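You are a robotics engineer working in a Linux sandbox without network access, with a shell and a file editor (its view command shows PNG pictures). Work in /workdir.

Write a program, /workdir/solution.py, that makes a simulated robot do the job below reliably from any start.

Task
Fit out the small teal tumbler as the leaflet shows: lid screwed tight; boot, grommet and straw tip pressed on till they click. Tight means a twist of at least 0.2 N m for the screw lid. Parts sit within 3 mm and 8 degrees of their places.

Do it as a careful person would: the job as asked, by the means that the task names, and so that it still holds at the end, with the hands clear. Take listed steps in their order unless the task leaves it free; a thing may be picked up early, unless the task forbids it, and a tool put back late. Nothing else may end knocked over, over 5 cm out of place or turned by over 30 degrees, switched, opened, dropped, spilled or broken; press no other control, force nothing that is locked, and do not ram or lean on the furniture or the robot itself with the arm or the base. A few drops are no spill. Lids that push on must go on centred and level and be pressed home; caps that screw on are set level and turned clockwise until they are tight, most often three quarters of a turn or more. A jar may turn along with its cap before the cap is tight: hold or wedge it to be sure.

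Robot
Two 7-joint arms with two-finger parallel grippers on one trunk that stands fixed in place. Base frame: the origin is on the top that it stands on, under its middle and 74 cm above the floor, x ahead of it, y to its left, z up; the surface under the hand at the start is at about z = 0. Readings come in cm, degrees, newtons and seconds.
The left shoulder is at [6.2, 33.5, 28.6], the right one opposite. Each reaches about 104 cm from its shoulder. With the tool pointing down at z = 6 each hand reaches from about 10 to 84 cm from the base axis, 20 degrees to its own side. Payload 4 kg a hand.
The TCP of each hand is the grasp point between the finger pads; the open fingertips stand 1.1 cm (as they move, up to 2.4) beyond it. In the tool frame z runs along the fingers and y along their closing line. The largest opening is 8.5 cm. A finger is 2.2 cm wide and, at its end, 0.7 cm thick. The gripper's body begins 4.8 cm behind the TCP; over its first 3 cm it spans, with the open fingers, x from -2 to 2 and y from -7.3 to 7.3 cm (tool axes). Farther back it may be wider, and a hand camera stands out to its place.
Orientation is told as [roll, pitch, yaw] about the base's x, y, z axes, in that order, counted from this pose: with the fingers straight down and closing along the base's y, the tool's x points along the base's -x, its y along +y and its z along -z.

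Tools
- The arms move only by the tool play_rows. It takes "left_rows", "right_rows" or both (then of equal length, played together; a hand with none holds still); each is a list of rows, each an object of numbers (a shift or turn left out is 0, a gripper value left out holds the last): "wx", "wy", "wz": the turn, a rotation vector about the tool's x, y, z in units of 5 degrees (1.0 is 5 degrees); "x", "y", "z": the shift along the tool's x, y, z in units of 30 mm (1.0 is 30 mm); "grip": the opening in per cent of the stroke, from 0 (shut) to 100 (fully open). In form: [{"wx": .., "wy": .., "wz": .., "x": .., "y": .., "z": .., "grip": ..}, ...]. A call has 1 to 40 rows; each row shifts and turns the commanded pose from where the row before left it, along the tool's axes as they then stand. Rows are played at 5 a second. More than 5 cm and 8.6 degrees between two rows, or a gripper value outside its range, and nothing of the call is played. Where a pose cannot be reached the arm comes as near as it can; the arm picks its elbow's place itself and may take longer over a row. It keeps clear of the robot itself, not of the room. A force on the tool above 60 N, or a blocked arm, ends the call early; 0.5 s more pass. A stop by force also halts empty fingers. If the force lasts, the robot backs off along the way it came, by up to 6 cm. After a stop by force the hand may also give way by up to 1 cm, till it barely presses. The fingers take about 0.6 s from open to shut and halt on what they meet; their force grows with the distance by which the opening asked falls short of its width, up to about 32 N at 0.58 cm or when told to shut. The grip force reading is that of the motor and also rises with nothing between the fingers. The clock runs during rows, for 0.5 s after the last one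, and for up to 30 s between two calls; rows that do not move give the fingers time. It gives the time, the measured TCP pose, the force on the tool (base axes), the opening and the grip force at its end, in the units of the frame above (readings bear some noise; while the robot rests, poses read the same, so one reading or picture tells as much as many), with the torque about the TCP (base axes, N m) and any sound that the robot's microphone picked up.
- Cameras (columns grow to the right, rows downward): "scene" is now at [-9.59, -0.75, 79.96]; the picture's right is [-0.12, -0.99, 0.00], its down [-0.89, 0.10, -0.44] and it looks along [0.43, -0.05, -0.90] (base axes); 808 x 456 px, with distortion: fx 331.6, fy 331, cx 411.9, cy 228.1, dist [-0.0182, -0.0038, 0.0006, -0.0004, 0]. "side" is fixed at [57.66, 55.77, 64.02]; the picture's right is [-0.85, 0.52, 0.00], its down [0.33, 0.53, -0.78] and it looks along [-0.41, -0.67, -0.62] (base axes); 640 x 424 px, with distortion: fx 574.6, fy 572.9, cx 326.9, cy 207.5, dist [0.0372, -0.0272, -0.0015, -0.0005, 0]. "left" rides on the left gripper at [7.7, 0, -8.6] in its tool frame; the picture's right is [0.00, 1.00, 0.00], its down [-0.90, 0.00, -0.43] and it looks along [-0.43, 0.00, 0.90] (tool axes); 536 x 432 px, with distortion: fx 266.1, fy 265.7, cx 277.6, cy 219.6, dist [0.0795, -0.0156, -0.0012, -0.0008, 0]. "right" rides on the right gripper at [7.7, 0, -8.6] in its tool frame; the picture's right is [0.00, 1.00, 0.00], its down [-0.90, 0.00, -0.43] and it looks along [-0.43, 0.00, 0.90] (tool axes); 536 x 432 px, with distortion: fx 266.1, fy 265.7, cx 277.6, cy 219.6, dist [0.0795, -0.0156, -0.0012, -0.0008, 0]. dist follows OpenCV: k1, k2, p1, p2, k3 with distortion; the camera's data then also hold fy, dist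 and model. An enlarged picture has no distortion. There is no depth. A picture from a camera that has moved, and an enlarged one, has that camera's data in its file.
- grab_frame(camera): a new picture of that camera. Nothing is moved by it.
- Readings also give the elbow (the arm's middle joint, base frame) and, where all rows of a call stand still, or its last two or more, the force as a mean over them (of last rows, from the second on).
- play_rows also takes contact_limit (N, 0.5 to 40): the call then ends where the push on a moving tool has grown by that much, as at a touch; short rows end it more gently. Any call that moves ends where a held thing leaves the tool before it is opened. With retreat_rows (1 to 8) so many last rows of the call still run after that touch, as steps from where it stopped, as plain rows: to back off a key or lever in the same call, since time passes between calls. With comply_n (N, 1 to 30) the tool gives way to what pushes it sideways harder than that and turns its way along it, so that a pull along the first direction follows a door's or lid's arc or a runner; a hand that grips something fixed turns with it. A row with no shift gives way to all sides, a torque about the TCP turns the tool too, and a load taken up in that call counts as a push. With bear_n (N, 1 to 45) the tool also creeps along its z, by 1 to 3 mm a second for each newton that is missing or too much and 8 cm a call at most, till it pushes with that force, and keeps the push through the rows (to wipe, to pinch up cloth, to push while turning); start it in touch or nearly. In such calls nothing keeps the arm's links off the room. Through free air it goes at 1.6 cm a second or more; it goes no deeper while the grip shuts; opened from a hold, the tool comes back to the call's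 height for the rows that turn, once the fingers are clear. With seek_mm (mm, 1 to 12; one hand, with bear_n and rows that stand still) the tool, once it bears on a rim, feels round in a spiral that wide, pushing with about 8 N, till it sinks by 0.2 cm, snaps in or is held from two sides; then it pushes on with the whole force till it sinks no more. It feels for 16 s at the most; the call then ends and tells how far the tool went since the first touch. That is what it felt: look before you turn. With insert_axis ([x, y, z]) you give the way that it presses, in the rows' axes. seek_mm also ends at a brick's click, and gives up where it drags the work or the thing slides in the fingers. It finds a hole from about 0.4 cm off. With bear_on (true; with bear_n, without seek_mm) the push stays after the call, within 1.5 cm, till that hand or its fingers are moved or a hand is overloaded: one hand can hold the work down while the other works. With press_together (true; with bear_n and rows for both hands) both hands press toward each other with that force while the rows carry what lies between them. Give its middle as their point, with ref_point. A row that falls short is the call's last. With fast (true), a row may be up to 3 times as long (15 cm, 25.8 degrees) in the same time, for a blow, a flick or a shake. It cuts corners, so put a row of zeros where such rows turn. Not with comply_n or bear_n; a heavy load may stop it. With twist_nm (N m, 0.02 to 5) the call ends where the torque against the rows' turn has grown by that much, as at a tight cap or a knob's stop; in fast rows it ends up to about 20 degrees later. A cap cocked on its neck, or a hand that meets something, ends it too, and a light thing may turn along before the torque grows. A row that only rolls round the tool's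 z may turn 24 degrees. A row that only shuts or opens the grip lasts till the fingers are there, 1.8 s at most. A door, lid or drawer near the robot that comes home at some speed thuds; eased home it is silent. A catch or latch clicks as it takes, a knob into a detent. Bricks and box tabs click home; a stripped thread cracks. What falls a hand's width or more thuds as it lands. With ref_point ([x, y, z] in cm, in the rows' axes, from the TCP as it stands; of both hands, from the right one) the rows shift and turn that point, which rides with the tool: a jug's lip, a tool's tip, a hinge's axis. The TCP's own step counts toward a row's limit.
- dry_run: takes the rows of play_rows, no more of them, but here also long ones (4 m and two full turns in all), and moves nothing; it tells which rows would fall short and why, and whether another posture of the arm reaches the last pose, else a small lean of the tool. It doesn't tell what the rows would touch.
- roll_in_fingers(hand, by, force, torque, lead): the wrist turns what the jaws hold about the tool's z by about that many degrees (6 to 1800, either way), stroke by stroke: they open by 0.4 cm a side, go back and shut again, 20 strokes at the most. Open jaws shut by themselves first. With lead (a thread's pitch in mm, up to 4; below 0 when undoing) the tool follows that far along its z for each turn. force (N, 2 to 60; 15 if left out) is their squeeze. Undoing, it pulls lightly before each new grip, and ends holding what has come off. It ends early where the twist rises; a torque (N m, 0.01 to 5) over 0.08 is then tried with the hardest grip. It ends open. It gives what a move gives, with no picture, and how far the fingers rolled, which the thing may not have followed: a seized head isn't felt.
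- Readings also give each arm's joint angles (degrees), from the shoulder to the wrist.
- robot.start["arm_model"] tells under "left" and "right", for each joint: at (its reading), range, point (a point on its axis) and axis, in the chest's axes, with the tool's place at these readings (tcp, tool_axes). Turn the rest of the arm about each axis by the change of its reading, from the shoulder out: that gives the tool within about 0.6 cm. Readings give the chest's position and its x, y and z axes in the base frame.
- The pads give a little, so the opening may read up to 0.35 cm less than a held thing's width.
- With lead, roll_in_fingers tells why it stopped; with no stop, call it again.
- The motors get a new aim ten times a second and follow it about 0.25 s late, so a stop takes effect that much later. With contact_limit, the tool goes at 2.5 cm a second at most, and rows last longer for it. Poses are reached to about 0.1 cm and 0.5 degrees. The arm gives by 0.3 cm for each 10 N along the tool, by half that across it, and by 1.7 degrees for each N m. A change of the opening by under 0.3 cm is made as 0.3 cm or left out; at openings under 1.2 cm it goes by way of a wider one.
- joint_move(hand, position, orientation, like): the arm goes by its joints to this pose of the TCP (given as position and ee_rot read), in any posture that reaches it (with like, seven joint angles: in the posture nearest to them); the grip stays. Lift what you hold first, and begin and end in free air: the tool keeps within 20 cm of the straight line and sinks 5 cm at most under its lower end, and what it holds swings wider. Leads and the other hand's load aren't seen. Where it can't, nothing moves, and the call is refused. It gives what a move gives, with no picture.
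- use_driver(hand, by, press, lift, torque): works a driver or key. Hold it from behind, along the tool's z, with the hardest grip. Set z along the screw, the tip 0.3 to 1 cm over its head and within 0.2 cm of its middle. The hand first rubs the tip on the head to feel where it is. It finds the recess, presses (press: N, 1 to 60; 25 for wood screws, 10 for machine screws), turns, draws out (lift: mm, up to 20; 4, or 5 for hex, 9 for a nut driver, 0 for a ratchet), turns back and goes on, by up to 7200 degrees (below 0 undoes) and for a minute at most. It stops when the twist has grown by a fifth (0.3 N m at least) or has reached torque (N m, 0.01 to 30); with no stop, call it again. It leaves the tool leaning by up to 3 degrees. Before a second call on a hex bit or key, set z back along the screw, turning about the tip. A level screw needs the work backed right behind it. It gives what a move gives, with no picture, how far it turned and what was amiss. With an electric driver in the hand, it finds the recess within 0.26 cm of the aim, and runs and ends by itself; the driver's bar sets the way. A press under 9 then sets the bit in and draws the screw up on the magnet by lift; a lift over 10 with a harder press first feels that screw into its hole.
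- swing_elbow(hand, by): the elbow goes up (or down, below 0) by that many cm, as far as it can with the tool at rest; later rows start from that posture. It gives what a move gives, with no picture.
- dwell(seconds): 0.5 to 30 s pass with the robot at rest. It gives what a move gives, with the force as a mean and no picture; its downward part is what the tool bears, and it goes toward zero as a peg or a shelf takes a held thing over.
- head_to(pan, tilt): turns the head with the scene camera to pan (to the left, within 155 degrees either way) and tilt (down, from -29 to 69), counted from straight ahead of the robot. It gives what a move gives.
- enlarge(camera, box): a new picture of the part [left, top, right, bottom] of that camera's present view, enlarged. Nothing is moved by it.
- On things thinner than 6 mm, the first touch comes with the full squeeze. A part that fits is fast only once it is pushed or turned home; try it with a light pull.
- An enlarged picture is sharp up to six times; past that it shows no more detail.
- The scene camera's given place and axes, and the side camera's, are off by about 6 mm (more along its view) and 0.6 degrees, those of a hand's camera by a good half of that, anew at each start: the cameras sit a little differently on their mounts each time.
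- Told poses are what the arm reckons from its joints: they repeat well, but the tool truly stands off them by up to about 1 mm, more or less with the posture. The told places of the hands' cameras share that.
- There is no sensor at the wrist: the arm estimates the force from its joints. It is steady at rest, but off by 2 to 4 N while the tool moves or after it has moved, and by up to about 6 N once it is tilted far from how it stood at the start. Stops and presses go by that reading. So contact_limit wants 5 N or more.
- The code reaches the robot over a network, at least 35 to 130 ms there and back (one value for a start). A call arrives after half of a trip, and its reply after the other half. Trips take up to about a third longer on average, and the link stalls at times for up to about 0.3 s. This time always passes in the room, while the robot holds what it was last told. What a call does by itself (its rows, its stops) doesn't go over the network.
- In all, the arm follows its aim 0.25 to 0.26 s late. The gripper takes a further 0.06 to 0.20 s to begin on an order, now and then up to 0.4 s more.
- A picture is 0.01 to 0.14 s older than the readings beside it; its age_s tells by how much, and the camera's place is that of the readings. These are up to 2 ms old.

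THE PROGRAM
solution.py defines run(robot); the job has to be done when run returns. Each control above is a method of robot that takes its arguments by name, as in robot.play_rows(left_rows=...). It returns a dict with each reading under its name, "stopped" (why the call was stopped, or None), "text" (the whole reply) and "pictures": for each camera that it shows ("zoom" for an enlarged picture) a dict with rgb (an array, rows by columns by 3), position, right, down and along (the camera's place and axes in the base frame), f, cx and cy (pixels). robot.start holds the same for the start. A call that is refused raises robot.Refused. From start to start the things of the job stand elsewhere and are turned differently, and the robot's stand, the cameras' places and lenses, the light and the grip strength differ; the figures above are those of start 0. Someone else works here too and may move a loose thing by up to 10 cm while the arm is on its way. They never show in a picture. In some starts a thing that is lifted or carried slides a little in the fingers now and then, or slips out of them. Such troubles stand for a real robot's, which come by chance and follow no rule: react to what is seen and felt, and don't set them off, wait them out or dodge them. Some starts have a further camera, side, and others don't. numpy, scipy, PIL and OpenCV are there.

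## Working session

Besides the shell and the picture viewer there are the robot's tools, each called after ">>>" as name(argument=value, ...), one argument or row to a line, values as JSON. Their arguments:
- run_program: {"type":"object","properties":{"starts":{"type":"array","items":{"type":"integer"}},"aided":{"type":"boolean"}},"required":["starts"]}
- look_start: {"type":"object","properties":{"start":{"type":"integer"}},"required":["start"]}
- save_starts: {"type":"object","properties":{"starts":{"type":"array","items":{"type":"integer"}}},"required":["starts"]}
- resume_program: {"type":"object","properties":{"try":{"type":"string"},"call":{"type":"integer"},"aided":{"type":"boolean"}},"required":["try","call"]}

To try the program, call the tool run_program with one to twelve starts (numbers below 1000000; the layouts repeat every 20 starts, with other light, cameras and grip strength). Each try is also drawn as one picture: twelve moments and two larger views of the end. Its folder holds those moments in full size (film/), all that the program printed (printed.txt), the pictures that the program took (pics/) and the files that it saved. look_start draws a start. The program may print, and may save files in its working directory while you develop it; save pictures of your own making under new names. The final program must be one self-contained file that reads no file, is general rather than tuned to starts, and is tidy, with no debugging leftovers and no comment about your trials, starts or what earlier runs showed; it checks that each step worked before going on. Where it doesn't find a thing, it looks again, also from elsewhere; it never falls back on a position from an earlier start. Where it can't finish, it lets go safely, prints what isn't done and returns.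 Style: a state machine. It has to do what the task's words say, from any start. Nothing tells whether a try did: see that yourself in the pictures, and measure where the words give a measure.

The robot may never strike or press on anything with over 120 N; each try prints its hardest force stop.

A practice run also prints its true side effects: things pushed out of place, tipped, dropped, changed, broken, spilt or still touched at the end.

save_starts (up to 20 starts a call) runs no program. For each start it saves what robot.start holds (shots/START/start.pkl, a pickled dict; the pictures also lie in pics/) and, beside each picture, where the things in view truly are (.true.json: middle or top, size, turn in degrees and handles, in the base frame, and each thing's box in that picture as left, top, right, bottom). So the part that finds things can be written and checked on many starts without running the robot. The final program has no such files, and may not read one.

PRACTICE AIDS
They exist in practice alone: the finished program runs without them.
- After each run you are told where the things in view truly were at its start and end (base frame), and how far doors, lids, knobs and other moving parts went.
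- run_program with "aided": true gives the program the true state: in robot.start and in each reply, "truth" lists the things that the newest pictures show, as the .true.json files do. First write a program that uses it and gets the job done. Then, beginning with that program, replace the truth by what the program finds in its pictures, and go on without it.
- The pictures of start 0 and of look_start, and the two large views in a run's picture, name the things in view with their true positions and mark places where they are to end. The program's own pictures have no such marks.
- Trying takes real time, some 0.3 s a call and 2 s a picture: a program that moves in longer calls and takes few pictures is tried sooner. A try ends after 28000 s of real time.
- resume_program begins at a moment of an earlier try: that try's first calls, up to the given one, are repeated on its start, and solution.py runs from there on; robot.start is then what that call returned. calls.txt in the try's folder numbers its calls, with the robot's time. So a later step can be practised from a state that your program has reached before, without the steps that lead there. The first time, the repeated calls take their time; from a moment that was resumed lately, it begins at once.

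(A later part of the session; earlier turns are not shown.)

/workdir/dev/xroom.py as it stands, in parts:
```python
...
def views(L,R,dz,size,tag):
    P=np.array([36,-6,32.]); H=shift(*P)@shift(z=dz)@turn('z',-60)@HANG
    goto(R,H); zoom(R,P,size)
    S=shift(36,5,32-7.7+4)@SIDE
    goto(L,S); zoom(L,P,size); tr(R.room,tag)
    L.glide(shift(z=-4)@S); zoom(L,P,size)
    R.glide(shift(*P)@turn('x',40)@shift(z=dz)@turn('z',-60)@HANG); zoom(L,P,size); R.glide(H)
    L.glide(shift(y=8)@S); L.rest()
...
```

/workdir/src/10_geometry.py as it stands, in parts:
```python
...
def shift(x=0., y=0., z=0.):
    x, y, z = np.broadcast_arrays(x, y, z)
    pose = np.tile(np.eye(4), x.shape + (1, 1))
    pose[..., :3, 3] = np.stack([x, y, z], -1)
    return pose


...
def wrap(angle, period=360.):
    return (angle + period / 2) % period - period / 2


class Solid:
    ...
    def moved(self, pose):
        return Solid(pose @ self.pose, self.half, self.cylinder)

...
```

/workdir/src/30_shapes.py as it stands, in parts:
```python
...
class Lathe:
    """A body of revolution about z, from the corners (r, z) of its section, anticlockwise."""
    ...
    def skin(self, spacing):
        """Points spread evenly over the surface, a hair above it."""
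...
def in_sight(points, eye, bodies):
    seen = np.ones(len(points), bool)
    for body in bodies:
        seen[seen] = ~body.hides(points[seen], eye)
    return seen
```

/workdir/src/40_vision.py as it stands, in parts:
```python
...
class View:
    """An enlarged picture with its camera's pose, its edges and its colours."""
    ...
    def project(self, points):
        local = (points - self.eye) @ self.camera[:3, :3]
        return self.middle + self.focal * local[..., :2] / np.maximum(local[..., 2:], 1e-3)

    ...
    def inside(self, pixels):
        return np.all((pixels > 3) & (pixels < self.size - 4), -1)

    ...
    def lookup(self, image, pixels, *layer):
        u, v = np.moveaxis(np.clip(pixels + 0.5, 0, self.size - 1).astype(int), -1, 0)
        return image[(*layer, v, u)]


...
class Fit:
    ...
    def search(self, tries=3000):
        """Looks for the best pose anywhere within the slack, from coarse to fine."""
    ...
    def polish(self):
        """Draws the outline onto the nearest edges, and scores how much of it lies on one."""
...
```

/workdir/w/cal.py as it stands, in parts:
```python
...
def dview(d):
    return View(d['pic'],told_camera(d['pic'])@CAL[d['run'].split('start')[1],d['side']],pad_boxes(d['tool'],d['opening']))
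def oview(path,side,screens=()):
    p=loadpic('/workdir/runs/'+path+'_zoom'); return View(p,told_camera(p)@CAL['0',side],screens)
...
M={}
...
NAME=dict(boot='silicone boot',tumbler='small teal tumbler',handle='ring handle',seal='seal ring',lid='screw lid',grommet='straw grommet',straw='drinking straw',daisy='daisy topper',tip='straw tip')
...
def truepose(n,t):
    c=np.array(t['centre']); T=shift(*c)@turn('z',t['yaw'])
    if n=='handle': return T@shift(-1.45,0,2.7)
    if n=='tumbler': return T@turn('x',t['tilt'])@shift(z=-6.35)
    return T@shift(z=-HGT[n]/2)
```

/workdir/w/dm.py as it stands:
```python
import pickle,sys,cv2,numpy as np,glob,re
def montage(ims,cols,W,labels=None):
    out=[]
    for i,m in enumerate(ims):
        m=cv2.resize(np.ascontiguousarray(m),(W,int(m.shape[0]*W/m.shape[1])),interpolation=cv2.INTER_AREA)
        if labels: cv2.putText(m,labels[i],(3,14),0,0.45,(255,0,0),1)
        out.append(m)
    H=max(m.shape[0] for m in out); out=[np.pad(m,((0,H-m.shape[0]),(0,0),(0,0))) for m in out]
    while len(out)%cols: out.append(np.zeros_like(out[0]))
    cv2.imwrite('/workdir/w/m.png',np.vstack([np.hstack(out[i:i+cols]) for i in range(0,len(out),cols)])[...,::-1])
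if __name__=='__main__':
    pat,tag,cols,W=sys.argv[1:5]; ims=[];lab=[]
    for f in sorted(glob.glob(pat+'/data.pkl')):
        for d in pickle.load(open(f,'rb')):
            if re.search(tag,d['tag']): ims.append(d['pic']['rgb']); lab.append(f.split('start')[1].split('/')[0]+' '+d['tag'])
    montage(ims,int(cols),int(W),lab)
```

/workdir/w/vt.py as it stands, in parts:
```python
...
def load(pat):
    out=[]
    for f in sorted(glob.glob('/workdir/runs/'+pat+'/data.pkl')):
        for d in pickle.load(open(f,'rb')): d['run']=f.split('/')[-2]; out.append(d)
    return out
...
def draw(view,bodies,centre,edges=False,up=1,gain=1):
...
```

>>> run_program(
  starts=[21,22,25,26,28,29,31,32,35,36,38,39],
  aided=true,
)

```text
start 21: the program ran to its end; ended at 19 s after 10 calls; force stops 0; side effects: none; picture: runs/017_start21/film.png
truly, at the start (base frame, cm): silicone boot middle [25.3, 5.5, 1.3], turned -111.0 degrees; ring handle middle [24.3, 23.9, 5.9], turned -94.0 degrees; seal ring middle [25.5, 33.8, 2.9], turned -94.0 degrees; drinking straw middle [29.7, -18.2, 9.1], turned -106.0 degrees; daisy topper middle [20.4, -10.9, 3.2], turned -106.0 degrees; small teal tumbler middle [38.4, 32.6, 4.6], turned -98.0 degrees; screw lid middle [28.3, -9.7, 2.8], turned -141.0 degrees; straw grommet middle [21.9, -5.6, 2.0], turned -106.0 degrees; straw tip middle [18.9, -16.2, 3.9], turned -106.0 degrees; tumbler leaflet middle [54.2, 3.2, 13.3], turned -92.0 degrees; lid parts board middle [26.2, -12.5, 1.7], turned -106.0 degrees; cup parts board middle [30.5, 27.1, 4.6], turned -94.0 degrees
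truly, at the end (base frame, cm): silicone boot middle [25.3, 5.5, 1.3], turned -111.0 degrees; ring handle middle [24.3, 23.9, 5.9], turned -94.0 degrees; seal ring middle [25.5, 33.8, 2.9], turned -94.0 degrees; drinking straw middle [29.7, -18.2, 9.1], turned -106.0 degrees; daisy topper middle [20.4, -10.9, 3.2], turned -106.0 degrees; small teal tumbler middle [38.4, 32.6, 4.6], turned -98.0 degrees; screw lid middle [28.3, -9.7, 2.8], turned -141.0 degrees; straw grommet middle [21.9, -5.6, 2.0], turned -106.0 degrees; straw tip middle [18.9, -16.2, 3.9], turned -106.0 degrees; cup parts board middle [30.5, 27.1, 4.6], turned -94.0 degrees

start 22: the program ran to its end; ended at 21 s after 11 calls; force stops 0; side effects: none; picture: runs/017_start22/film.png
truly, at the start (base frame, cm): silicone boot middle [27.3, -13.4, 1.3], turned -86.0 degrees; ring handle middle [26.4, 9.2, 5.9], turned -98.0 degrees; seal ring middle [28.3, 19.0, 2.9], turned -98.0 degrees; drinking straw middle [39.5, -34.4, 9.1], turned -87.0 degrees; daisy topper middle [28.3, -30.6, 3.2], turned -87.0 degrees; small teal tumbler middle [40.0, 1.9, 4.6], turned -100.0 degrees; screw lid middle [36.7, -21.4, 2.8], turned -123.0 degrees; straw grommet middle [27.9, -25.1, 2.0], turned -87.0 degrees; straw tip middle [28.6, -36.1, 3.9], turned -87.0 degrees; tumbler leaflet middle [59.0, -11.0, 13.3], turned -90.0 degrees; mica tub middle [66.5, -72.0, 3.5], turned -74.0 degrees; lid parts board middle [34.2, -30.2, 1.7], turned -87.0 degrees; cup parts board middle [32.9, 12.0, 4.6], turned -98.0 degrees
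truly, at the end (base frame, cm): silicone boot middle [27.3, -13.4, 1.3], turned -86.0 degrees; ring handle middle [26.4, 9.2, 5.9], turned -98.0 degrees; seal ring middle [28.3, 19.0, 2.9], turned -98.0 degrees; drinking straw middle [39.5, -34.4, 9.1], turned -87.0 degrees; daisy topper middle [28.3, -30.6, 3.2], turned -87.0 degrees; small teal tumbler middle [40.0, 1.9, 4.6], turned -100.0 degrees; screw lid middle [36.7, -21.4, 2.8], turned -123.0 degrees; straw grommet middle [27.9, -25.1, 2.0], turned -87.0 degrees; straw tip middle [28.6, -36.1, 3.9], turned -87.0 degrees; lid parts board middle [34.2, -30.2, 1.7], turned -87.0 degrees

start 25: the program ran to its end; ended at 19 s after 10 calls; force stops 0; side effects: none; picture: runs/017_start25/film.png
truly, at the start (base frame, cm): silicone boot middle [23.6, -3.1, 1.3], turned -78.0 degrees; ring handle middle [22.9, 13.4, 5.9], turned -89.0 degrees; seal ring middle [23.1, 23.3, 2.9], turned -89.0 degrees; drinking straw middle [32.5, -26.0, 9.1], turned -98.0 degrees; daisy topper middle [22.2, -20.0, 3.2], turned -98.0 degrees; small teal tumbler middle [32.0, 22.1, 4.6], turned -40.0 degrees; screw lid middle [34.2, -13.4, 2.8], turned 58.0 degrees; straw grommet middle [23.0, -14.5, 2.0], turned -98.0 degrees; straw tip middle [21.4, -25.4, 3.9], turned -98.0 degrees; tumbler leaflet middle [53.7, -3.3, 13.3], turned -85.0 degrees; cup parts board middle [28.8, 17.2, 4.6], turned -89.0 degrees; lid parts board middle [28.2, -20.8, 1.7], turned -98.0 degrees; mica tub middle [61.5, -62.0, 3.5], turned -74.0 degrees
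truly, at the end (base frame, cm): silicone boot middle [23.6, -3.1, 1.3], turned -78.0 degrees; ring handle middle [22.9, 13.4, 5.9], turned -89.0 degrees; seal ring middle [23.1, 23.3, 2.9], turned -89.0 degrees; drinking straw middle [32.5, -26.0, 9.1], turned -98.0 degrees; daisy topper middle [22.2, -20.0, 3.2], turned -98.0 degrees; small teal tumbler middle [32.0, 22.1, 4.6], turned -40.0 degrees; screw lid middle [34.2, -13.4, 2.8], turned 58.0 degrees; straw grommet middle [23.0, -14.5, 2.0], turned -98.0 degrees; straw tip middle [21.4, -25.4, 3.9], turned -98.0 degrees; lid parts board middle [28.2, -20.8, 1.7], turned -98.0 degrees

start 26: the program ran to its end; ended at 20 s after 11 calls; force stops 0; side effects: none; picture: runs/017_start26/film.png
truly, at the start (base frame, cm): silicone boot middle [21.7, -7.6, 1.3], turned -69.0 degrees; ring handle middle [23.1, 10.5, 5.9], turned -80.0 degrees; seal ring middle [21.9, 20.4, 2.9], turned -80.0 degrees; drinking straw middle [33.7, -30.0, 9.1], turned -89.0 degrees; daisy topper middle [22.6, -25.8, 3.2], turned -89.0 degrees; small teal tumbler middle [33.4, 12.0, 4.6], turned 23.0 degrees; screw lid middle [30.1, -22.4, 2.8], turned -62.0 degrees; straw grommet middle [22.4, -20.3, 2.0], turned -89.0 degrees; straw tip middle [22.7, -31.3, 3.9], turned -89.0 degrees; tumbler leaflet middle [52.8, -10.6, 13.3], turned -90.0 degrees; cup parts board middle [28.4, 15.2, 4.6], turned -80.0 degrees; lid parts board middle [28.6, -25.6, 1.7], turned -89.0 degrees; mica tub middle [61.5, -67.0, 3.5], turned -75.0 degrees
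truly, at the end (base frame, cm): silicone boot middle [21.7, -7.6, 1.3], turned -69.0 degrees; ring handle middle [23.1, 10.5, 5.9], turned -80.0 degrees; seal ring middle [21.9, 20.4, 2.9], turned -80.0 degrees; drinking straw middle [33.7, -30.0, 9.1], turned -89.0 degrees; daisy topper middle [22.6, -25.8, 3.2], turned -89.0 degrees; small teal tumbler middle [33.4, 12.0, 4.6], turned 23.0 degrees; screw lid middle [30.1, -22.4, 2.8], turned -62.0 degrees; straw grommet middle [22.4, -20.3, 2.0], turned -89.0 degrees; straw tip middle [22.7, -31.3, 3.9], turned -89.0 degrees; lid parts board middle [28.6, -25.6, 1.7], turned -89.0 degrees; mica tub middle [62.5, 50.0, 3.5], turned -104.0 degrees; mica tub middle [60.5, 58.0, 3.5], turned -106.0 degrees

start 28: the program ran to its end; ended at 21 s after 11 calls; force stops 0; side effects: none; picture: runs/017_start28/film.png
truly, at the start (base frame, cm): silicone boot middle [22.8, 0.7, 1.3], turned -91.0 degrees; ring handle middle [22.0, 18.0, 5.9], turned -97.0 degrees; seal ring middle [23.7, 27.8, 2.9], turned -97.0 degrees; drinking straw middle [31.3, -25.0, 9.1], turned -95.0 degrees; daisy topper middle [20.7, -19.6, 3.2], turned -95.0 degrees; small teal tumbler middle [37.3, 25.8, 4.6], turned -107.0 degrees; screw lid middle [33.7, -20.4, 2.8], turned 173.0 degrees; straw grommet middle [22.6, -9.8, 1.0], turned -62.0 degrees; straw tip middle [20.2, -25.1, 3.9], turned -95.0 degrees; tumbler leaflet middle [53.1, -4.5, 13.3], turned -88.0 degrees; cup parts board middle [28.4, 20.9, 4.6], turned -97.0 degrees; mica tub middle [61.5, -62.0, 3.5], turned -74.0 degrees; lid parts board middle [26.7, -20.1, 1.7], turned -95.0 degrees
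truly, at the end (base frame, cm): silicone boot middle [22.8, 0.7, 1.3], turned -91.0 degrees; ring handle middle [22.0, 18.0, 5.9], turned -97.0 degrees; seal ring middle [23.7, 27.8, 2.9], turned -97.0 degrees; drinking straw middle [31.3, -25.0, 9.1], turned -95.0 degrees; daisy topper middle [20.7, -19.6, 3.2], turned -95.0 degrees; small teal tumbler middle [37.3, 25.8, 4.6], turned -107.0 degrees; screw lid middle [33.7, -20.4, 2.8], turned 173.0 degrees; straw grommet middle [22.6, -9.8, 1.0], turned -62.0 degrees; straw tip middle [20.2, -25.1, 3.9], turned -95.0 degrees; cup parts board middle [28.4, 20.9, 4.6], turned -97.0 degrees; lid parts board middle [26.7, -20.1, 1.7], turned -95.0 degrees

start 29: the program ran to its end; ended at 24 s after 13 calls; force stops 0; side effects: none; picture: runs/017_start29/film.png
truly, at the start (base frame, cm): silicone boot middle [26.7, -0.7, 1.3], turned -74.0 degrees; ring handle middle [26.1, 17.6, 5.9], turned -97.0 degrees; seal ring middle [27.8, 27.4, 2.9], turned -97.0 degrees; drinking straw middle [35.9, -27.0, 9.1], turned -101.0 degrees; daisy topper middle [25.9, -20.5, 3.2], turned -101.0 degrees; small teal tumbler middle [37.3, 16.2, 4.6], turned -46.0 degrees; screw lid middle [40.2, -20.9, 2.8], turned 122.0 degrees; straw grommet middle [26.9, -15.1, 2.0], turned -101.0 degrees; straw tip middle [24.9, -25.9, 3.9], turned -101.0 degrees; tumbler leaflet middle [61.5, 12.9, 13.3], turned -92.0 degrees; lid parts board middle [31.8, -21.6, 1.7], turned -101.0 degrees; cup parts board middle [32.5, 20.5, 4.6], turned -97.0 degrees
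truly, at the end (base frame, cm): silicone boot middle [26.7, -0.7, 1.3], turned -74.0 degrees; ring handle middle [26.1, 17.6, 5.9], turned -97.0 degrees; seal ring middle [27.8, 27.4, 2.9], turned -97.0 degrees; drinking straw middle [35.9, -27.0, 9.1], turned -101.0 degrees; daisy topper middle [25.9, -20.5, 3.2], turned -101.0 degrees; small teal tumbler middle [37.3, 16.2, 4.6], turned -46.0 degrees; screw lid middle [40.2, -20.9, 2.8], turned 122.0 degrees; straw grommet middle [26.9, -15.1, 2.0], turned -101.0 degrees; straw tip middle [24.9, -25.9, 3.9], turned -101.0 degrees; cup parts board middle [32.5, 20.5, 4.6], turned -97.0 degrees; lid parts board middle [31.8, -21.6, 1.7], turned -101.0 degrees

start 31: the program ran to its end; ended at 21 s after 11 calls; force stops 0; side effects: none; picture: runs/017_start31/film.png
truly, at the start (base frame, cm): silicone boot middle [23.2, -6.4, 1.3], turned -63.0 degrees; ring handle middle [24.9, 8.0, 5.9], turned -79.0 degrees; seal ring middle [23.6, 17.8, 2.9], turned -79.0 degrees; drinking straw middle [30.2, -31.5, 9.1], turned -100.0 degrees; daisy topper middle [20.1, -25.3, 3.2], turned -100.0 degrees; small teal tumbler middle [36.8, 21.1, 4.6], turned -108.0 degrees; screw lid middle [33.9, -19.6, 2.8], turned -175.0 degrees; straw grommet middle [24.1, -15.6, 0.9], turned -32.0 degrees; straw tip middle [19.2, -30.7, 3.9], turned -100.0 degrees; tumbler leaflet middle [56.6, -5.5, 13.3], turned -91.0 degrees; cup parts board middle [30.2, 12.7, 4.6], turned -79.0 degrees; mica tub middle [61.5, -67.0, 3.5], turned -75.0 degrees; lid parts board middle [26.0, -26.3, 1.7], turned -100.0 degrees
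truly, at the end (base frame, cm): silicone boot middle [23.2, -6.4, 1.3], turned -63.0 degrees; ring handle middle [24.9, 8.0, 5.9], turned -79.0 degrees; seal ring middle [23.6, 17.8, 2.9], turned -79.0 degrees; drinking straw middle [30.2, -31.5, 9.1], turned -100.0 degrees; daisy topper middle [20.1, -25.3, 3.2], turned -100.0 degrees; small teal tumbler middle [36.8, 21.1, 4.6], turned -108.0 degrees; screw lid middle [33.9, -19.6, 2.8], turned -175.0 degrees; straw grommet middle [24.1, -15.6, 0.9], turned -32.0 degrees; straw tip middle [19.2, -30.7, 3.9], turned -100.0 degrees; lid parts board middle [26.0, -26.3, 1.7], turned -100.0 degrees; mica tub middle [62.5, 50.0, 3.5], turned -104.0 degrees; mica tub middle [60.5, 58.0, 3.5], turned -106.0 degrees

start 32: the program ran to its end; ended at 19 s after 10 calls; force stops 0; side effects: none; picture: runs/017_start32/film.png
truly, at the start (base frame, cm): silicone boot middle [24.6, -0.7, 1.3], turned -91.0 degrees; ring handle middle [27.2, 12.4, 5.9], turned -65.0 degrees; seal ring middle [23.4, 21.6, 2.9], turned -65.0 degrees; drinking straw middle [29.2, -25.1, 9.1], turned -116.0 degrees; daisy topper middle [21.3, -16.2, 3.2], turned -116.0 degrees; small teal tumbler middle [35.5, 13.7, 4.6], turned -55.0 degrees; screw lid middle [35.2, -19.8, 2.8], turned -122.0 degrees; straw grommet middle [31.1, -9.8, 0.9], turned 31.0 degrees; straw tip middle [18.8, -21.1, 3.9], turned -116.0 degrees; tumbler leaflet middle [56.8, -0.9, 13.3], turned -91.0 degrees; lid parts board middle [26.7, -18.8, 1.7], turned -116.0 degrees; cup parts board middle [31.1, 18.3, 4.6], turned -65.0 degrees; mica tub middle [61.5, -62.0, 3.5], turned -74.0 degrees
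truly, at the end (base frame, cm): silicone boot middle [24.6, -0.7, 1.3], turned -91.0 degrees; ring handle middle [27.2, 12.4, 5.9], turned -65.0 degrees; seal ring middle [23.4, 21.6, 2.9], turned -65.0 degrees; drinking straw middle [29.2, -25.1, 9.1], turned -116.0 degrees; daisy topper middle [21.3, -16.2, 3.2], turned -116.0 degrees; small teal tumbler middle [35.5, 13.7, 4.6], turned -55.0 degrees; screw lid middle [35.2, -19.8, 2.8], turned -122.0 degrees; straw grommet middle [31.1, -9.8, 0.9], turned 31.0 degrees; straw tip middle [18.8, -21.1, 3.9], turned -116.0 degrees; cup parts board middle [31.1, 18.3, 4.6], turned -65.0 degrees

start 35: the program ran to its end; ended at 19 s after 10 calls; force stops 0; side effects: none; picture: runs/017_start35/film.png
truly, at the start (base frame, cm): silicone boot middle [23.5, 1.7, 1.3], turned -112.0 degrees; ring handle middle [26.7, 14.2, 5.9], turned -82.0 degrees; seal ring middle [25.8, 24.1, 2.9], turned -82.0 degrees; drinking straw middle [33.8, -23.5, 9.1], turned -94.0 degrees; daisy topper middle [23.2, -18.2, 3.2], turned -94.0 degrees; small teal tumbler middle [36.1, 19.7, 4.6], turned 91.0 degrees; screw lid middle [36.2, -11.9, 2.8], turned 176.0 degrees; straw grommet middle [22.9, -5.7, 0.8], turned 177.0 degrees; straw tip middle [22.8, -23.7, 3.9], turned -94.0 degrees; tumbler leaflet middle [56.0, -0.6, 13.3], turned -89.0 degrees; cup parts board middle [32.1, 18.7, 4.6], turned -82.0 degrees; lid parts board middle [29.2, -18.6, 1.7], turned -94.0 degrees
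truly, at the end (base frame, cm): silicone boot middle [23.5, 1.7, 1.3], turned -112.0 degrees; ring handle middle [26.7, 14.2, 5.9], turned -82.0 degrees; seal ring middle [25.8, 24.1, 2.9], turned -82.0 degrees; drinking straw middle [33.8, -23.5, 9.1], turned -94.0 degrees; daisy topper middle [23.2, -18.2, 3.2], turned -94.0 degrees; small teal tumbler middle [36.1, 19.7, 4.6], turned 91.0 degrees; screw lid middle [36.2, -11.9, 2.8], turned 176.0 degrees; straw grommet middle [22.9, -5.7, 0.8], turned 177.0 degrees; straw tip middle [22.8, -23.7, 3.9], turned -94.0 degrees; cup parts board middle [32.1, 18.7, 4.6], turned -82.0 degrees; lid parts board middle [29.2, -18.6, 1.7], turned -94.0 degrees

start 36: the program ran to its end; ended at 19 s after 10 calls; force stops 0; side effects: none; picture: runs/017_start36/film.png
truly, at the start (base frame, cm): silicone boot middle [25.0, -3.6, 1.3], turned -81.0 degrees; ring handle middle [22.5, 20.0, 5.9], turned -117.0 degrees; seal ring middle [27.4, 28.6, 2.9], turned -117.0 degrees; drinking straw middle [33.2, -23.3, 9.1], turned -89.0 degrees; daisy topper middle [22.2, -19.0, 3.2], turned -89.0 degrees; small teal tumbler middle [33.3, 14.3, 4.6], turned -22.0 degrees; screw lid middle [34.2, -11.9, 2.8], turned 17.0 degrees; straw grommet middle [22.1, -13.5, 2.0], turned -89.0 degrees; straw tip middle [22.3, -24.5, 3.9], turned -89.0 degrees; tumbler leaflet middle [56.4, -4.3, 13.3], turned -92.0 degrees; cup parts board middle [29.5, 20.6, 4.6], turned -117.0 degrees; lid parts board middle [28.2, -18.9, 1.7], turned -89.0 degrees
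truly, at the end (base frame, cm): silicone boot middle [25.0, -3.6, 1.3], turned -81.0 degrees; ring handle middle [22.5, 20.0, 5.9], turned -117.0 degrees; seal ring middle [27.4, 28.6, 2.9], turned -117.0 degrees; drinking straw middle [33.2, -23.3, 9.1], turned -89.0 degrees; daisy topper middle [22.2, -19.0, 3.2], turned -89.0 degrees; small teal tumbler middle [33.3, 14.3, 4.6], turned -22.0 degrees; screw lid middle [34.2, -11.9, 2.8], turned 17.0 degrees; straw grommet middle [22.1, -13.5, 2.0], turned -89.0 degrees; straw tip middle [22.3, -24.5, 3.9], turned -89.0 degrees; cup parts board middle [29.5, 20.6, 4.6], turned -117.0 degrees; lid parts board middle [28.2, -18.9, 1.7], turned -89.0 degrees

start 38: the program ran to its end; ended at 19 s after 10 calls; force stops 0; side effects: none; picture: runs/017_start38/film.png
truly, at the start (base frame, cm): silicone boot middle [30.8, -1.5, 1.3], turned -94.0 degrees; ring handle middle [31.5, 11.0, 5.9], turned -86.0 degrees; seal ring middle [31.3, 20.9, 2.9], turned -86.0 degrees; drinking straw middle [35.6, -28.8, 9.1], turned -105.0 degrees; daisy topper middle [26.2, -21.6, 3.2], turned -105.0 degrees; small teal tumbler middle [41.3, 12.0, 4.6], turned -70.0 degrees; screw lid middle [34.7, -17.6, 2.8], turned 107.0 degrees; straw grommet middle [27.7, -16.3, 2.0], turned -105.0 degrees; straw tip middle [24.7, -26.9, 3.9], turned -105.0 degrees; lid parts board middle [32.0, -23.2, 1.7], turned -105.0 degrees; tumbler leaflet middle [60.8, -6.3, 13.3], turned -91.0 degrees; cup parts board middle [37.2, 15.1, 4.6], turned -86.0 degrees
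truly, at the end (base frame, cm): silicone boot middle [30.8, -1.5, 1.3], turned -94.0 degrees; ring handle middle [31.5, 11.0, 5.9], turned -86.0 degrees; seal ring middle [31.3, 20.9, 2.9], turned -86.0 degrees; drinking straw middle [35.6, -28.8, 9.1], turned -105.0 degrees; daisy topper middle [26.2, -21.6, 3.2], turned -105.0 degrees; small teal tumbler middle [41.3, 12.0, 4.6], turned -70.0 degrees; screw lid middle [34.7, -17.6, 2.8], turned 107.0 degrees; straw grommet middle [27.7, -16.3, 2.0], turned -105.0 degrees; straw tip middle [24.7, -26.9, 3.9], turned -105.0 degrees; lid parts board middle [32.0, -23.2, 1.7], turned -105.0 degrees

start 39: the program ran to its end; ended at 22 s after 11 calls; force stops 0; side effects: none; picture: runs/017_start39/film.png
truly, at the start (base frame, cm): silicone boot middle [25.6, -1.2, 1.3], turned -61.0 degrees; ring handle middle [21.0, 18.7, 5.9], turned -102.0 degrees; seal ring middle [23.6, 28.3, 2.9], turned -102.0 degrees; drinking straw middle [34.3, -23.5, 9.1], turned -89.0 degrees; daisy topper middle [23.2, -19.2, 3.2], turned -89.0 degrees; small teal tumbler middle [33.9, 14.5, 4.6], turned -57.0 degrees; screw lid middle [31.6, -11.9, 2.8], turned 166.0 degrees; straw grommet middle [23.1, -13.7, 2.0], turned -89.0 degrees; straw tip middle [23.3, -24.7, 3.9], turned -89.0 degrees; tumbler leaflet middle [54.3, 1.4, 13.3], turned -84.0 degrees; mica tub middle [61.5, -62.0, 3.5], turned -74.0 degrees; cup parts board middle [27.6, 21.1, 4.6], turned -102.0 degrees; lid parts board middle [29.2, -19.1, 1.7], turned -89.0 degrees
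truly, at the end (base frame, cm): silicone boot middle [25.6, -1.2, 1.3], turned -61.0 degrees; ring handle middle [21.0, 18.7, 5.9], turned -102.0 degrees; seal ring middle [23.6, 28.3, 2.9], turned -102.0 degrees; drinking straw middle [34.3, -23.5, 9.1], turned -89.0 degrees; daisy topper middle [23.2, -19.2, 3.2], turned -89.0 degrees; small teal tumbler middle [33.9, 14.5, 4.6], turned -57.0 degrees; screw lid middle [31.6, -11.9, 2.8], turned 166.0 degrees; straw grommet middle [23.1, -13.7, 2.0], turned -89.0 degrees; straw tip middle [23.3, -24.7, 3.9], turned -89.0 degrees; cup parts board middle [27.6, 21.1, 4.6], turned -102.0 degrees; lid parts board middle [29.2, -19.1, 1.7], turned -89.0 degrees
```

```bash
cd /workdir/w; python3 - <<'E'
from vt import *
D=[d for d in load('017*') if d['tag']=='tile']
print(D[0]['pic']['rgb'].shape,D[0]['pic']['f'])
montage([d['pic']['rgb'] for d in D],4,400,[d['run'][-2:] for d in D])
E
```

```text
(455, 808, 3) 992.8
```

View /workdir/w/m.png

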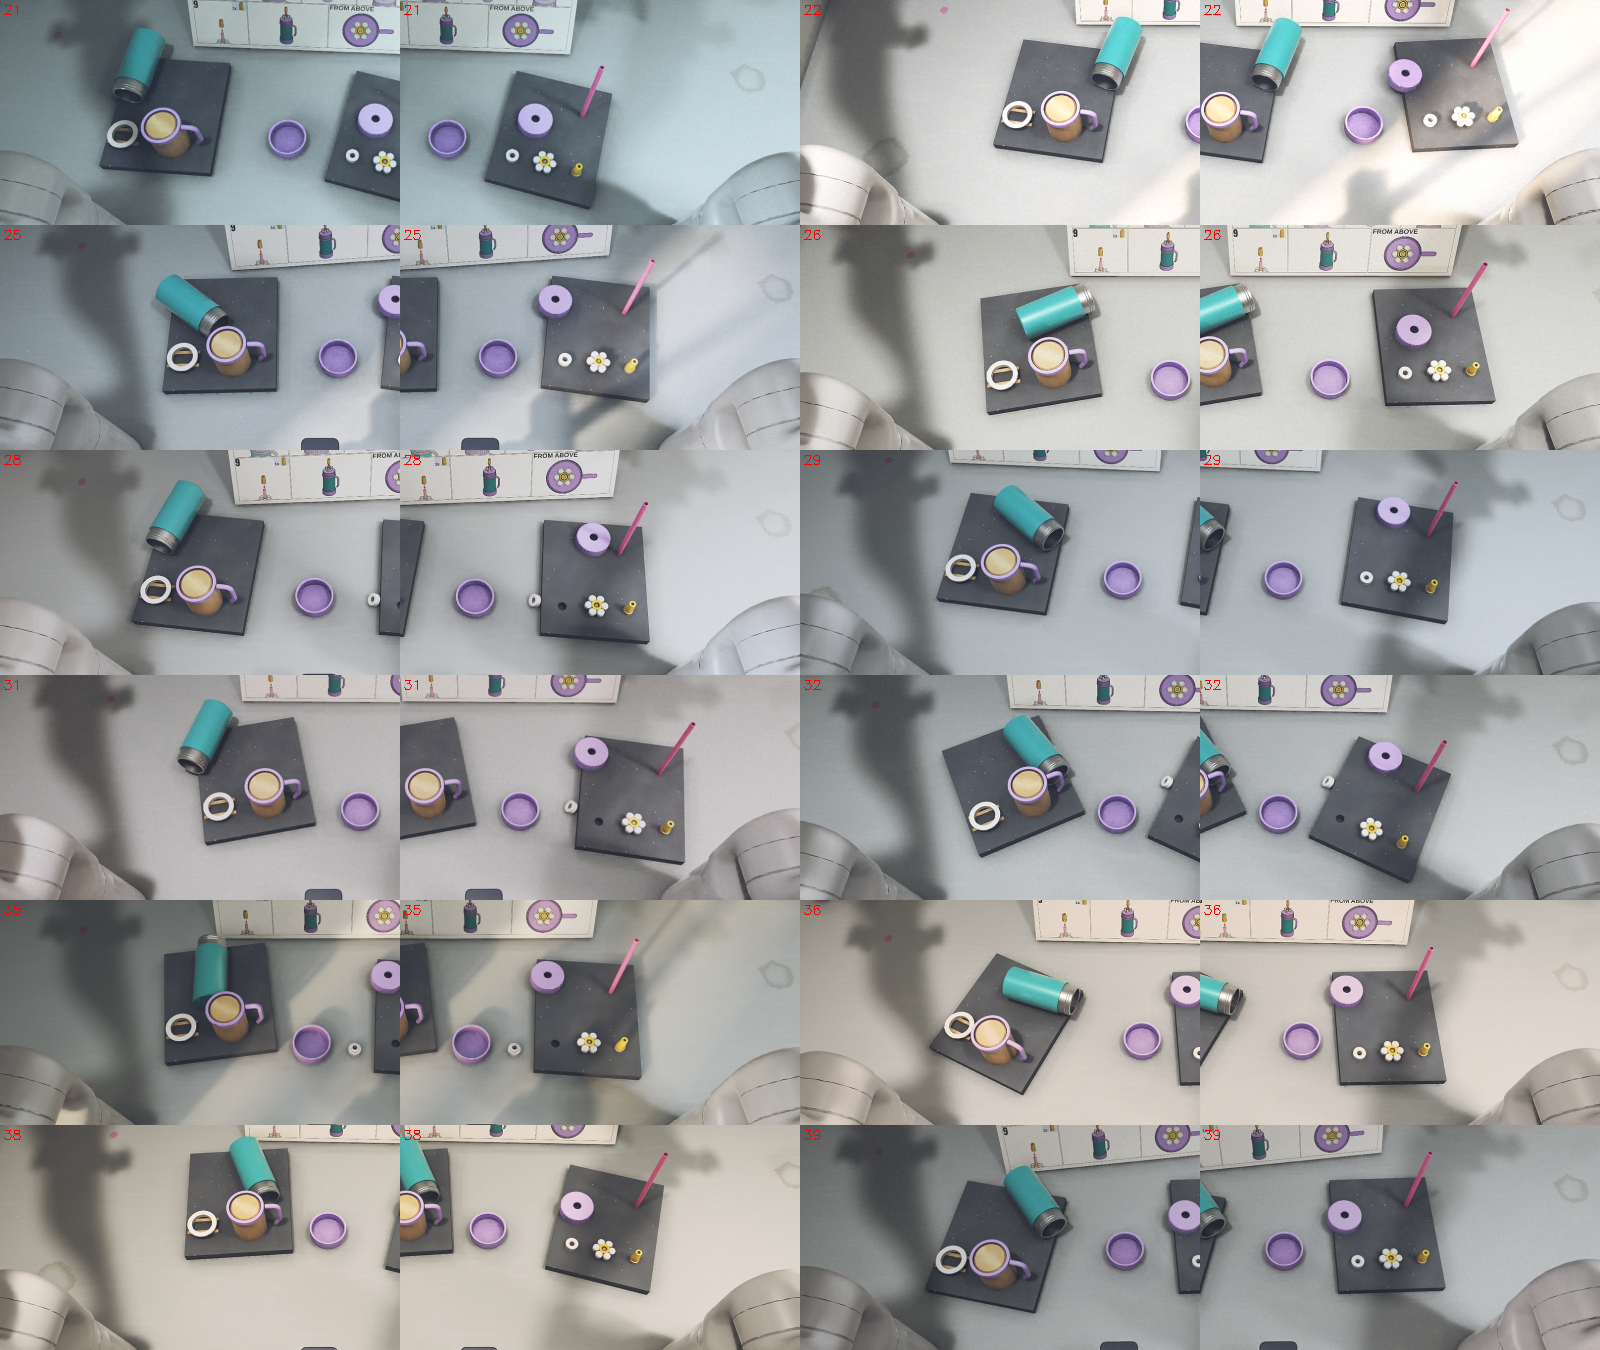

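```bash
cd /workdir/w; grep -n "truth small" ../runs/006_start0/printed.txt ../runs/008_start0/printed.txt | head -5; cat > t6.py <<'E'
from cal import *
D=load('016*')
mk=lambda R,S,c,c2,rn,H,ri,ci,rt,co:[Lathe([(0,0),(R-c,0),(R,c),(R,S-c2),(R-c2,S),(0,S)]),Lathe([(ri,S),(rn,S),(rn,H-co),(rt,H),(ri+ci,H),(ri,H-ci)])]
th=[2.9,10.6,.2,.02,2.55,12.7,2.2,.05,2.45,.1]
fits=[]
for path,side in (('006_start0/pics/061','left'),('006_start0/pics/061','right')):
    v=oview(path,side); f=Fit(mk(*th),shift(21.5,-1.5,.4),[v],shift(21.5,-1.5,12),[.5,.5,.05,.3,.3,1]); f.search().polish(); print(f.score,f.step)
    fits.append(f)
f=max(fits,key=lambda f:f.score); v=f.views[0]; print(v.eye)
im=draw(v,[b.moved(f.pose) for b in mk(*th)],f.axes[:3,3],True,up=3)
montage([im[780:1296,650:1300],cv2.resize(v.rgb.astype(np.uint8),None,fx=3,fy=3,interpolation=cv2.INTER_CUBIC)[780:1296,650:1300]],2,650)
E
python3 t6.py
```

```text
../runs/008_start0/printed.txt:18:    truth small teal tumbler [21.5, -1.4, 6.8] yaw 90.0 tilt 0 [0.4, 13.1] {}
../runs/008_start0/printed.txt:22:    truth small teal tumbler [21.5, -1.4, 6.8] yaw 90.0 tilt 0 [0.4, 13.1] {}
../runs/008_start0/printed.txt:27:    truth small teal tumbler [21.5, -1.4, 6.8] yaw 90.0 tilt 0 [0.4, 13.1] {}
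../runs/008_start0/printed.txt:41:    truth small teal tumbler [21.5, -1.4, 6.8] yaw 90.0 tilt 0 [0.4, 13.1] {}
../runs/008_start0/printed.txt:45:    truth small teal tumbler [21.1, -1.5, 6.8] yaw 90.0 tilt 1 [0.4, 13.2] {}
0.5844407799010576 [ 0.198  0.328 -0.01  -0.008  0.002 -0.   ]
0.6149458623356537 [-0.014  0.219 -0.015 -0.009  0.003 -0.   ]
[29.064 24.402 27.615]
```

View /workdir/w/m.png

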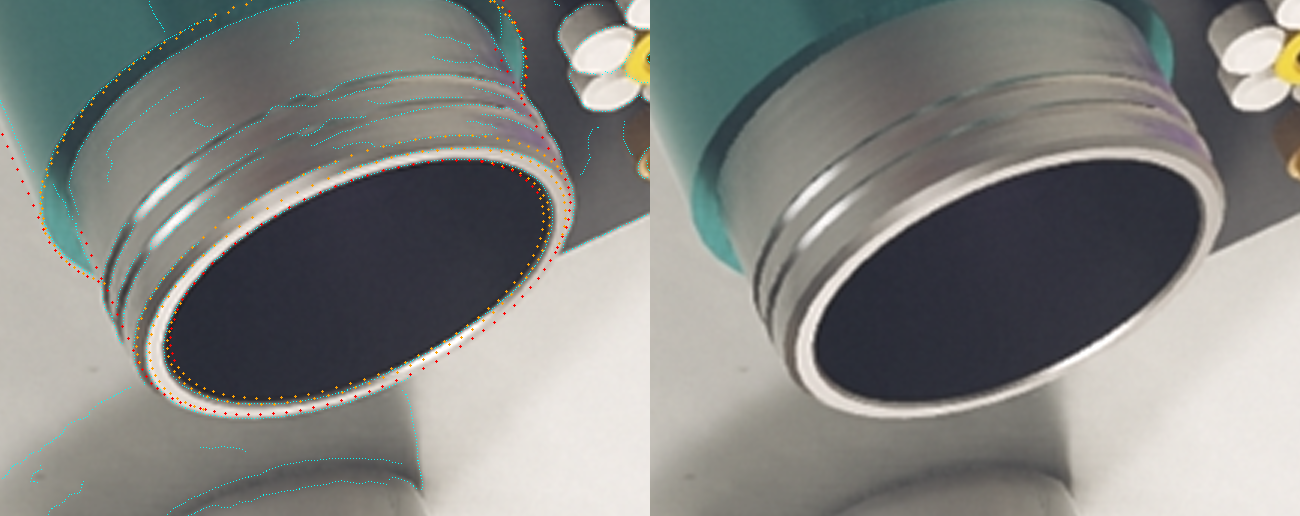

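```bash
cd /workdir/w; cat > t7.py <<'E'
from cal import *
TH=dict(boot=[3.27,2.5,.01,2.95,.12,.4],tumbler=[2.9,10.6,.2,.02,2.56,12.7,2.25,.02],seal=[2.59,1.79,.85,.23,2.15,.15],lid=[2.98,1.89,.12,.71,.1,.4,2.6],grommet=[1.1,1.526,.102,.636,.613,.096,.431,.202],straw=[.403,.294,.072,17.8],tip=[.651,1.016,.523,2.626,.272,.42])
def chroma(rgb):
    l=np.log(rgb+12); return np.stack([(l[...,0]-l[...,1])/1.414,(2*l[...,2]-l[...,0]-l[...,1])/2.449],-1),l.mean(-1)
S={}
for d in load('01[67]*'):
    if d['tag']=='tile': v=View(d['pic']); names=list(TH)
    elif d['tag'].endswith('wide'): v=dview(d); names=[n for n in TH if d['tag']==NAME[n]+' wide']
    else: continue
    c,l=chroma(cv2.GaussianBlur(v.rgb,(0,0),1)); bright=l>np.percentile(l,40); grey=np.median(c[bright],0); c=c-grey; l=l-np.percentile(l,75)
    S.setdefault(('table',d['tag'][-4:]),[]).append(np.c_[c[::9,::9].reshape(-1,2),l[::9,::9].ravel()])
    for n in names:
        t=d['truth'][NAME[n]]
        if t['tilt'] not in (0,90): continue
        T=truepose(n,t); cen=np.array(t['centre'])
        if not v.inside(v.project(cen)): continue
        B=M[n][0](*TH[n]); f=Fit(B,T,[v],shift(*cen),[.6,.6,.05,.3,.3,1]).search(1500).polish()
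        if f.score<.55: continue
        B=[b.moved(f.pose) for b in B]; P=B[0].skin(.2); P=P[in_sight(P,v.eye,B)]; px=v.project(P); px=px[v.inside(px)]
        S.setdefault((n,d['tag'][-4:]),[]).append(np.c_[v.lookup(c,px),v.lookup(l,px)])
for k in sorted(S):
    A=S[k]; pc=lambda x,q: np.percentile(x,q).round(2)
    hue=[np.degrees(np.arctan2(np.median(a[:,1]),np.median(a[:,0]))) for a in A]; al=np.concatenate(A); h=wrap(np.degrees(np.arctan2(al[:,1],al[:,0]))-np.median(hue))+np.median(hue)
    print(k,len(A),'hue',pc(hue,[0,50,100]).round(),pc(h,[10,90]).round(),'sat',pc([np.median(np.hypot(*a[:,:2].T)) for a in A],[0,50,100]),pc(np.hypot(*al[:,:2].T),[10,90,98]),'lum',pc([np.median(a[:,2]) for a in A],[0,50,100]),pc(al[:,2],[10,90]))
E
time python3 t7.py
```

```text
('boot', 'tile') 30 hue [53. 57. 65.] [52. 66.] sat [0.16 0.19 0.25] [0.09 0.33 0.38] lum [-0.53 -0.35 -0.16] [-0.63 -0.05]
('boot', 'wide') 4 hue [58. 61. 63.] [52. 69.] sat [0.21 0.23 0.26] [0.12 0.31 0.33] lum [-0.46 -0.4  -0.32] [-0.95 -0.02]
('grommet', 'tile') 13 hue [-104.  -35.    1.] [-62.  82.] sat [0.01 0.02 0.03] [0.01 0.04 0.07] lum [-0.29 -0.18  0.01] [-0.62  0.12]
('grommet', 'wide') 4 hue [-69. -64. -19.] [-73.  85.] sat [0.04 0.05 0.07] [0.02 0.09 0.11] lum [-0.49  0.02  0.1 ] [-0.68  0.44]
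('lid', 'tile') 18 hue [46. 52. 59.] [48. 65.] sat [0.05 0.13 0.17] [0.09 0.24 0.26] lum [-0.11 -0.01  0.17] [-0.66  0.09]
('lid', 'wide') 2 hue [22. 36. 50.] [ 8. 59.] sat [0.09 0.1  0.1 ] [0.06 0.2  0.22] lum [0.23 0.3  0.37] [-0.39  0.44]
('seal', 'tile') 16 hue [-63. -33.  76.] [-63.  78.] sat [0.01 0.02 0.05] [0.01 0.12 0.19] lum [-0.19  0.1   0.18] [-0.51  0.21]
('seal', 'wide') 4 hue [-61. -57. -50.] [-68.  26.] sat [0.04 0.05 0.05] [0.02 0.09 0.12] lum [-0.26  0.01  0.37] [-0.7   0.45]
('straw', 'tile') 16 hue [-6. -2. 11.] [-6. 11.] sat [0.14 0.28 0.32] [0.1  0.47 0.49] lum [-0.57 -0.44 -0.12] [-0.73 -0.09]
('straw', 'wide') 4 hue [-4.  1. 11.] [-6. 24.] sat [0.25 0.28 0.35] [0.1  0.44 0.46] lum [-0.46 -0.43 -0.39] [-0.8  -0.29]
('table', 'tile') 32 hue [-176.  115.  180.] [-50. 275.] sat [0.01 0.01 0.04] [0.   0.08 0.31] lum [-0.27 -0.11 -0.06] [-0.68  0.05]
('table', 'wide') 36 hue [ 44.  98. 129.] [-65. 231.] sat [0.01 0.03 0.07] [0.   0.13 0.41] lum [-0.6  -0.27 -0.05] [-0.84  0.14]
('tip', 'tile') 16 hue [-87. -78. -75.] [-85. -72.] sat [0.28 0.48 0.62] [0.25 0.74 0.82] lum [-0.63 -0.48 -0.14] [-0.68 -0.11]
('tip', 'wide') 4 hue [-84. -80. -71.] [-85. -70.] sat [0.45 0.65 0.75] [0.28 0.86 0.9 ] lum [-0.5  -0.26 -0.08] [-0.63  0.03]
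('tumbler', 'tile') 16 hue [147. 148. 150.] [136. 150.] sat [0.29 0.46 0.53] [0.13 0.61 0.63] lum [-0.55 -0.36 -0.26] [-0.85 -0.19]
('tumbler', 'wide') 4 hue [148. 148. 151.] [140. 154.] sat [0.33 0.36 0.38] [0.09 0.56 0.62] lum [-0.67 -0.54 -0.38] [-0.82 -0.19]
real	0m12.705s
user	0m12.299s
sys	0m0.444s
```

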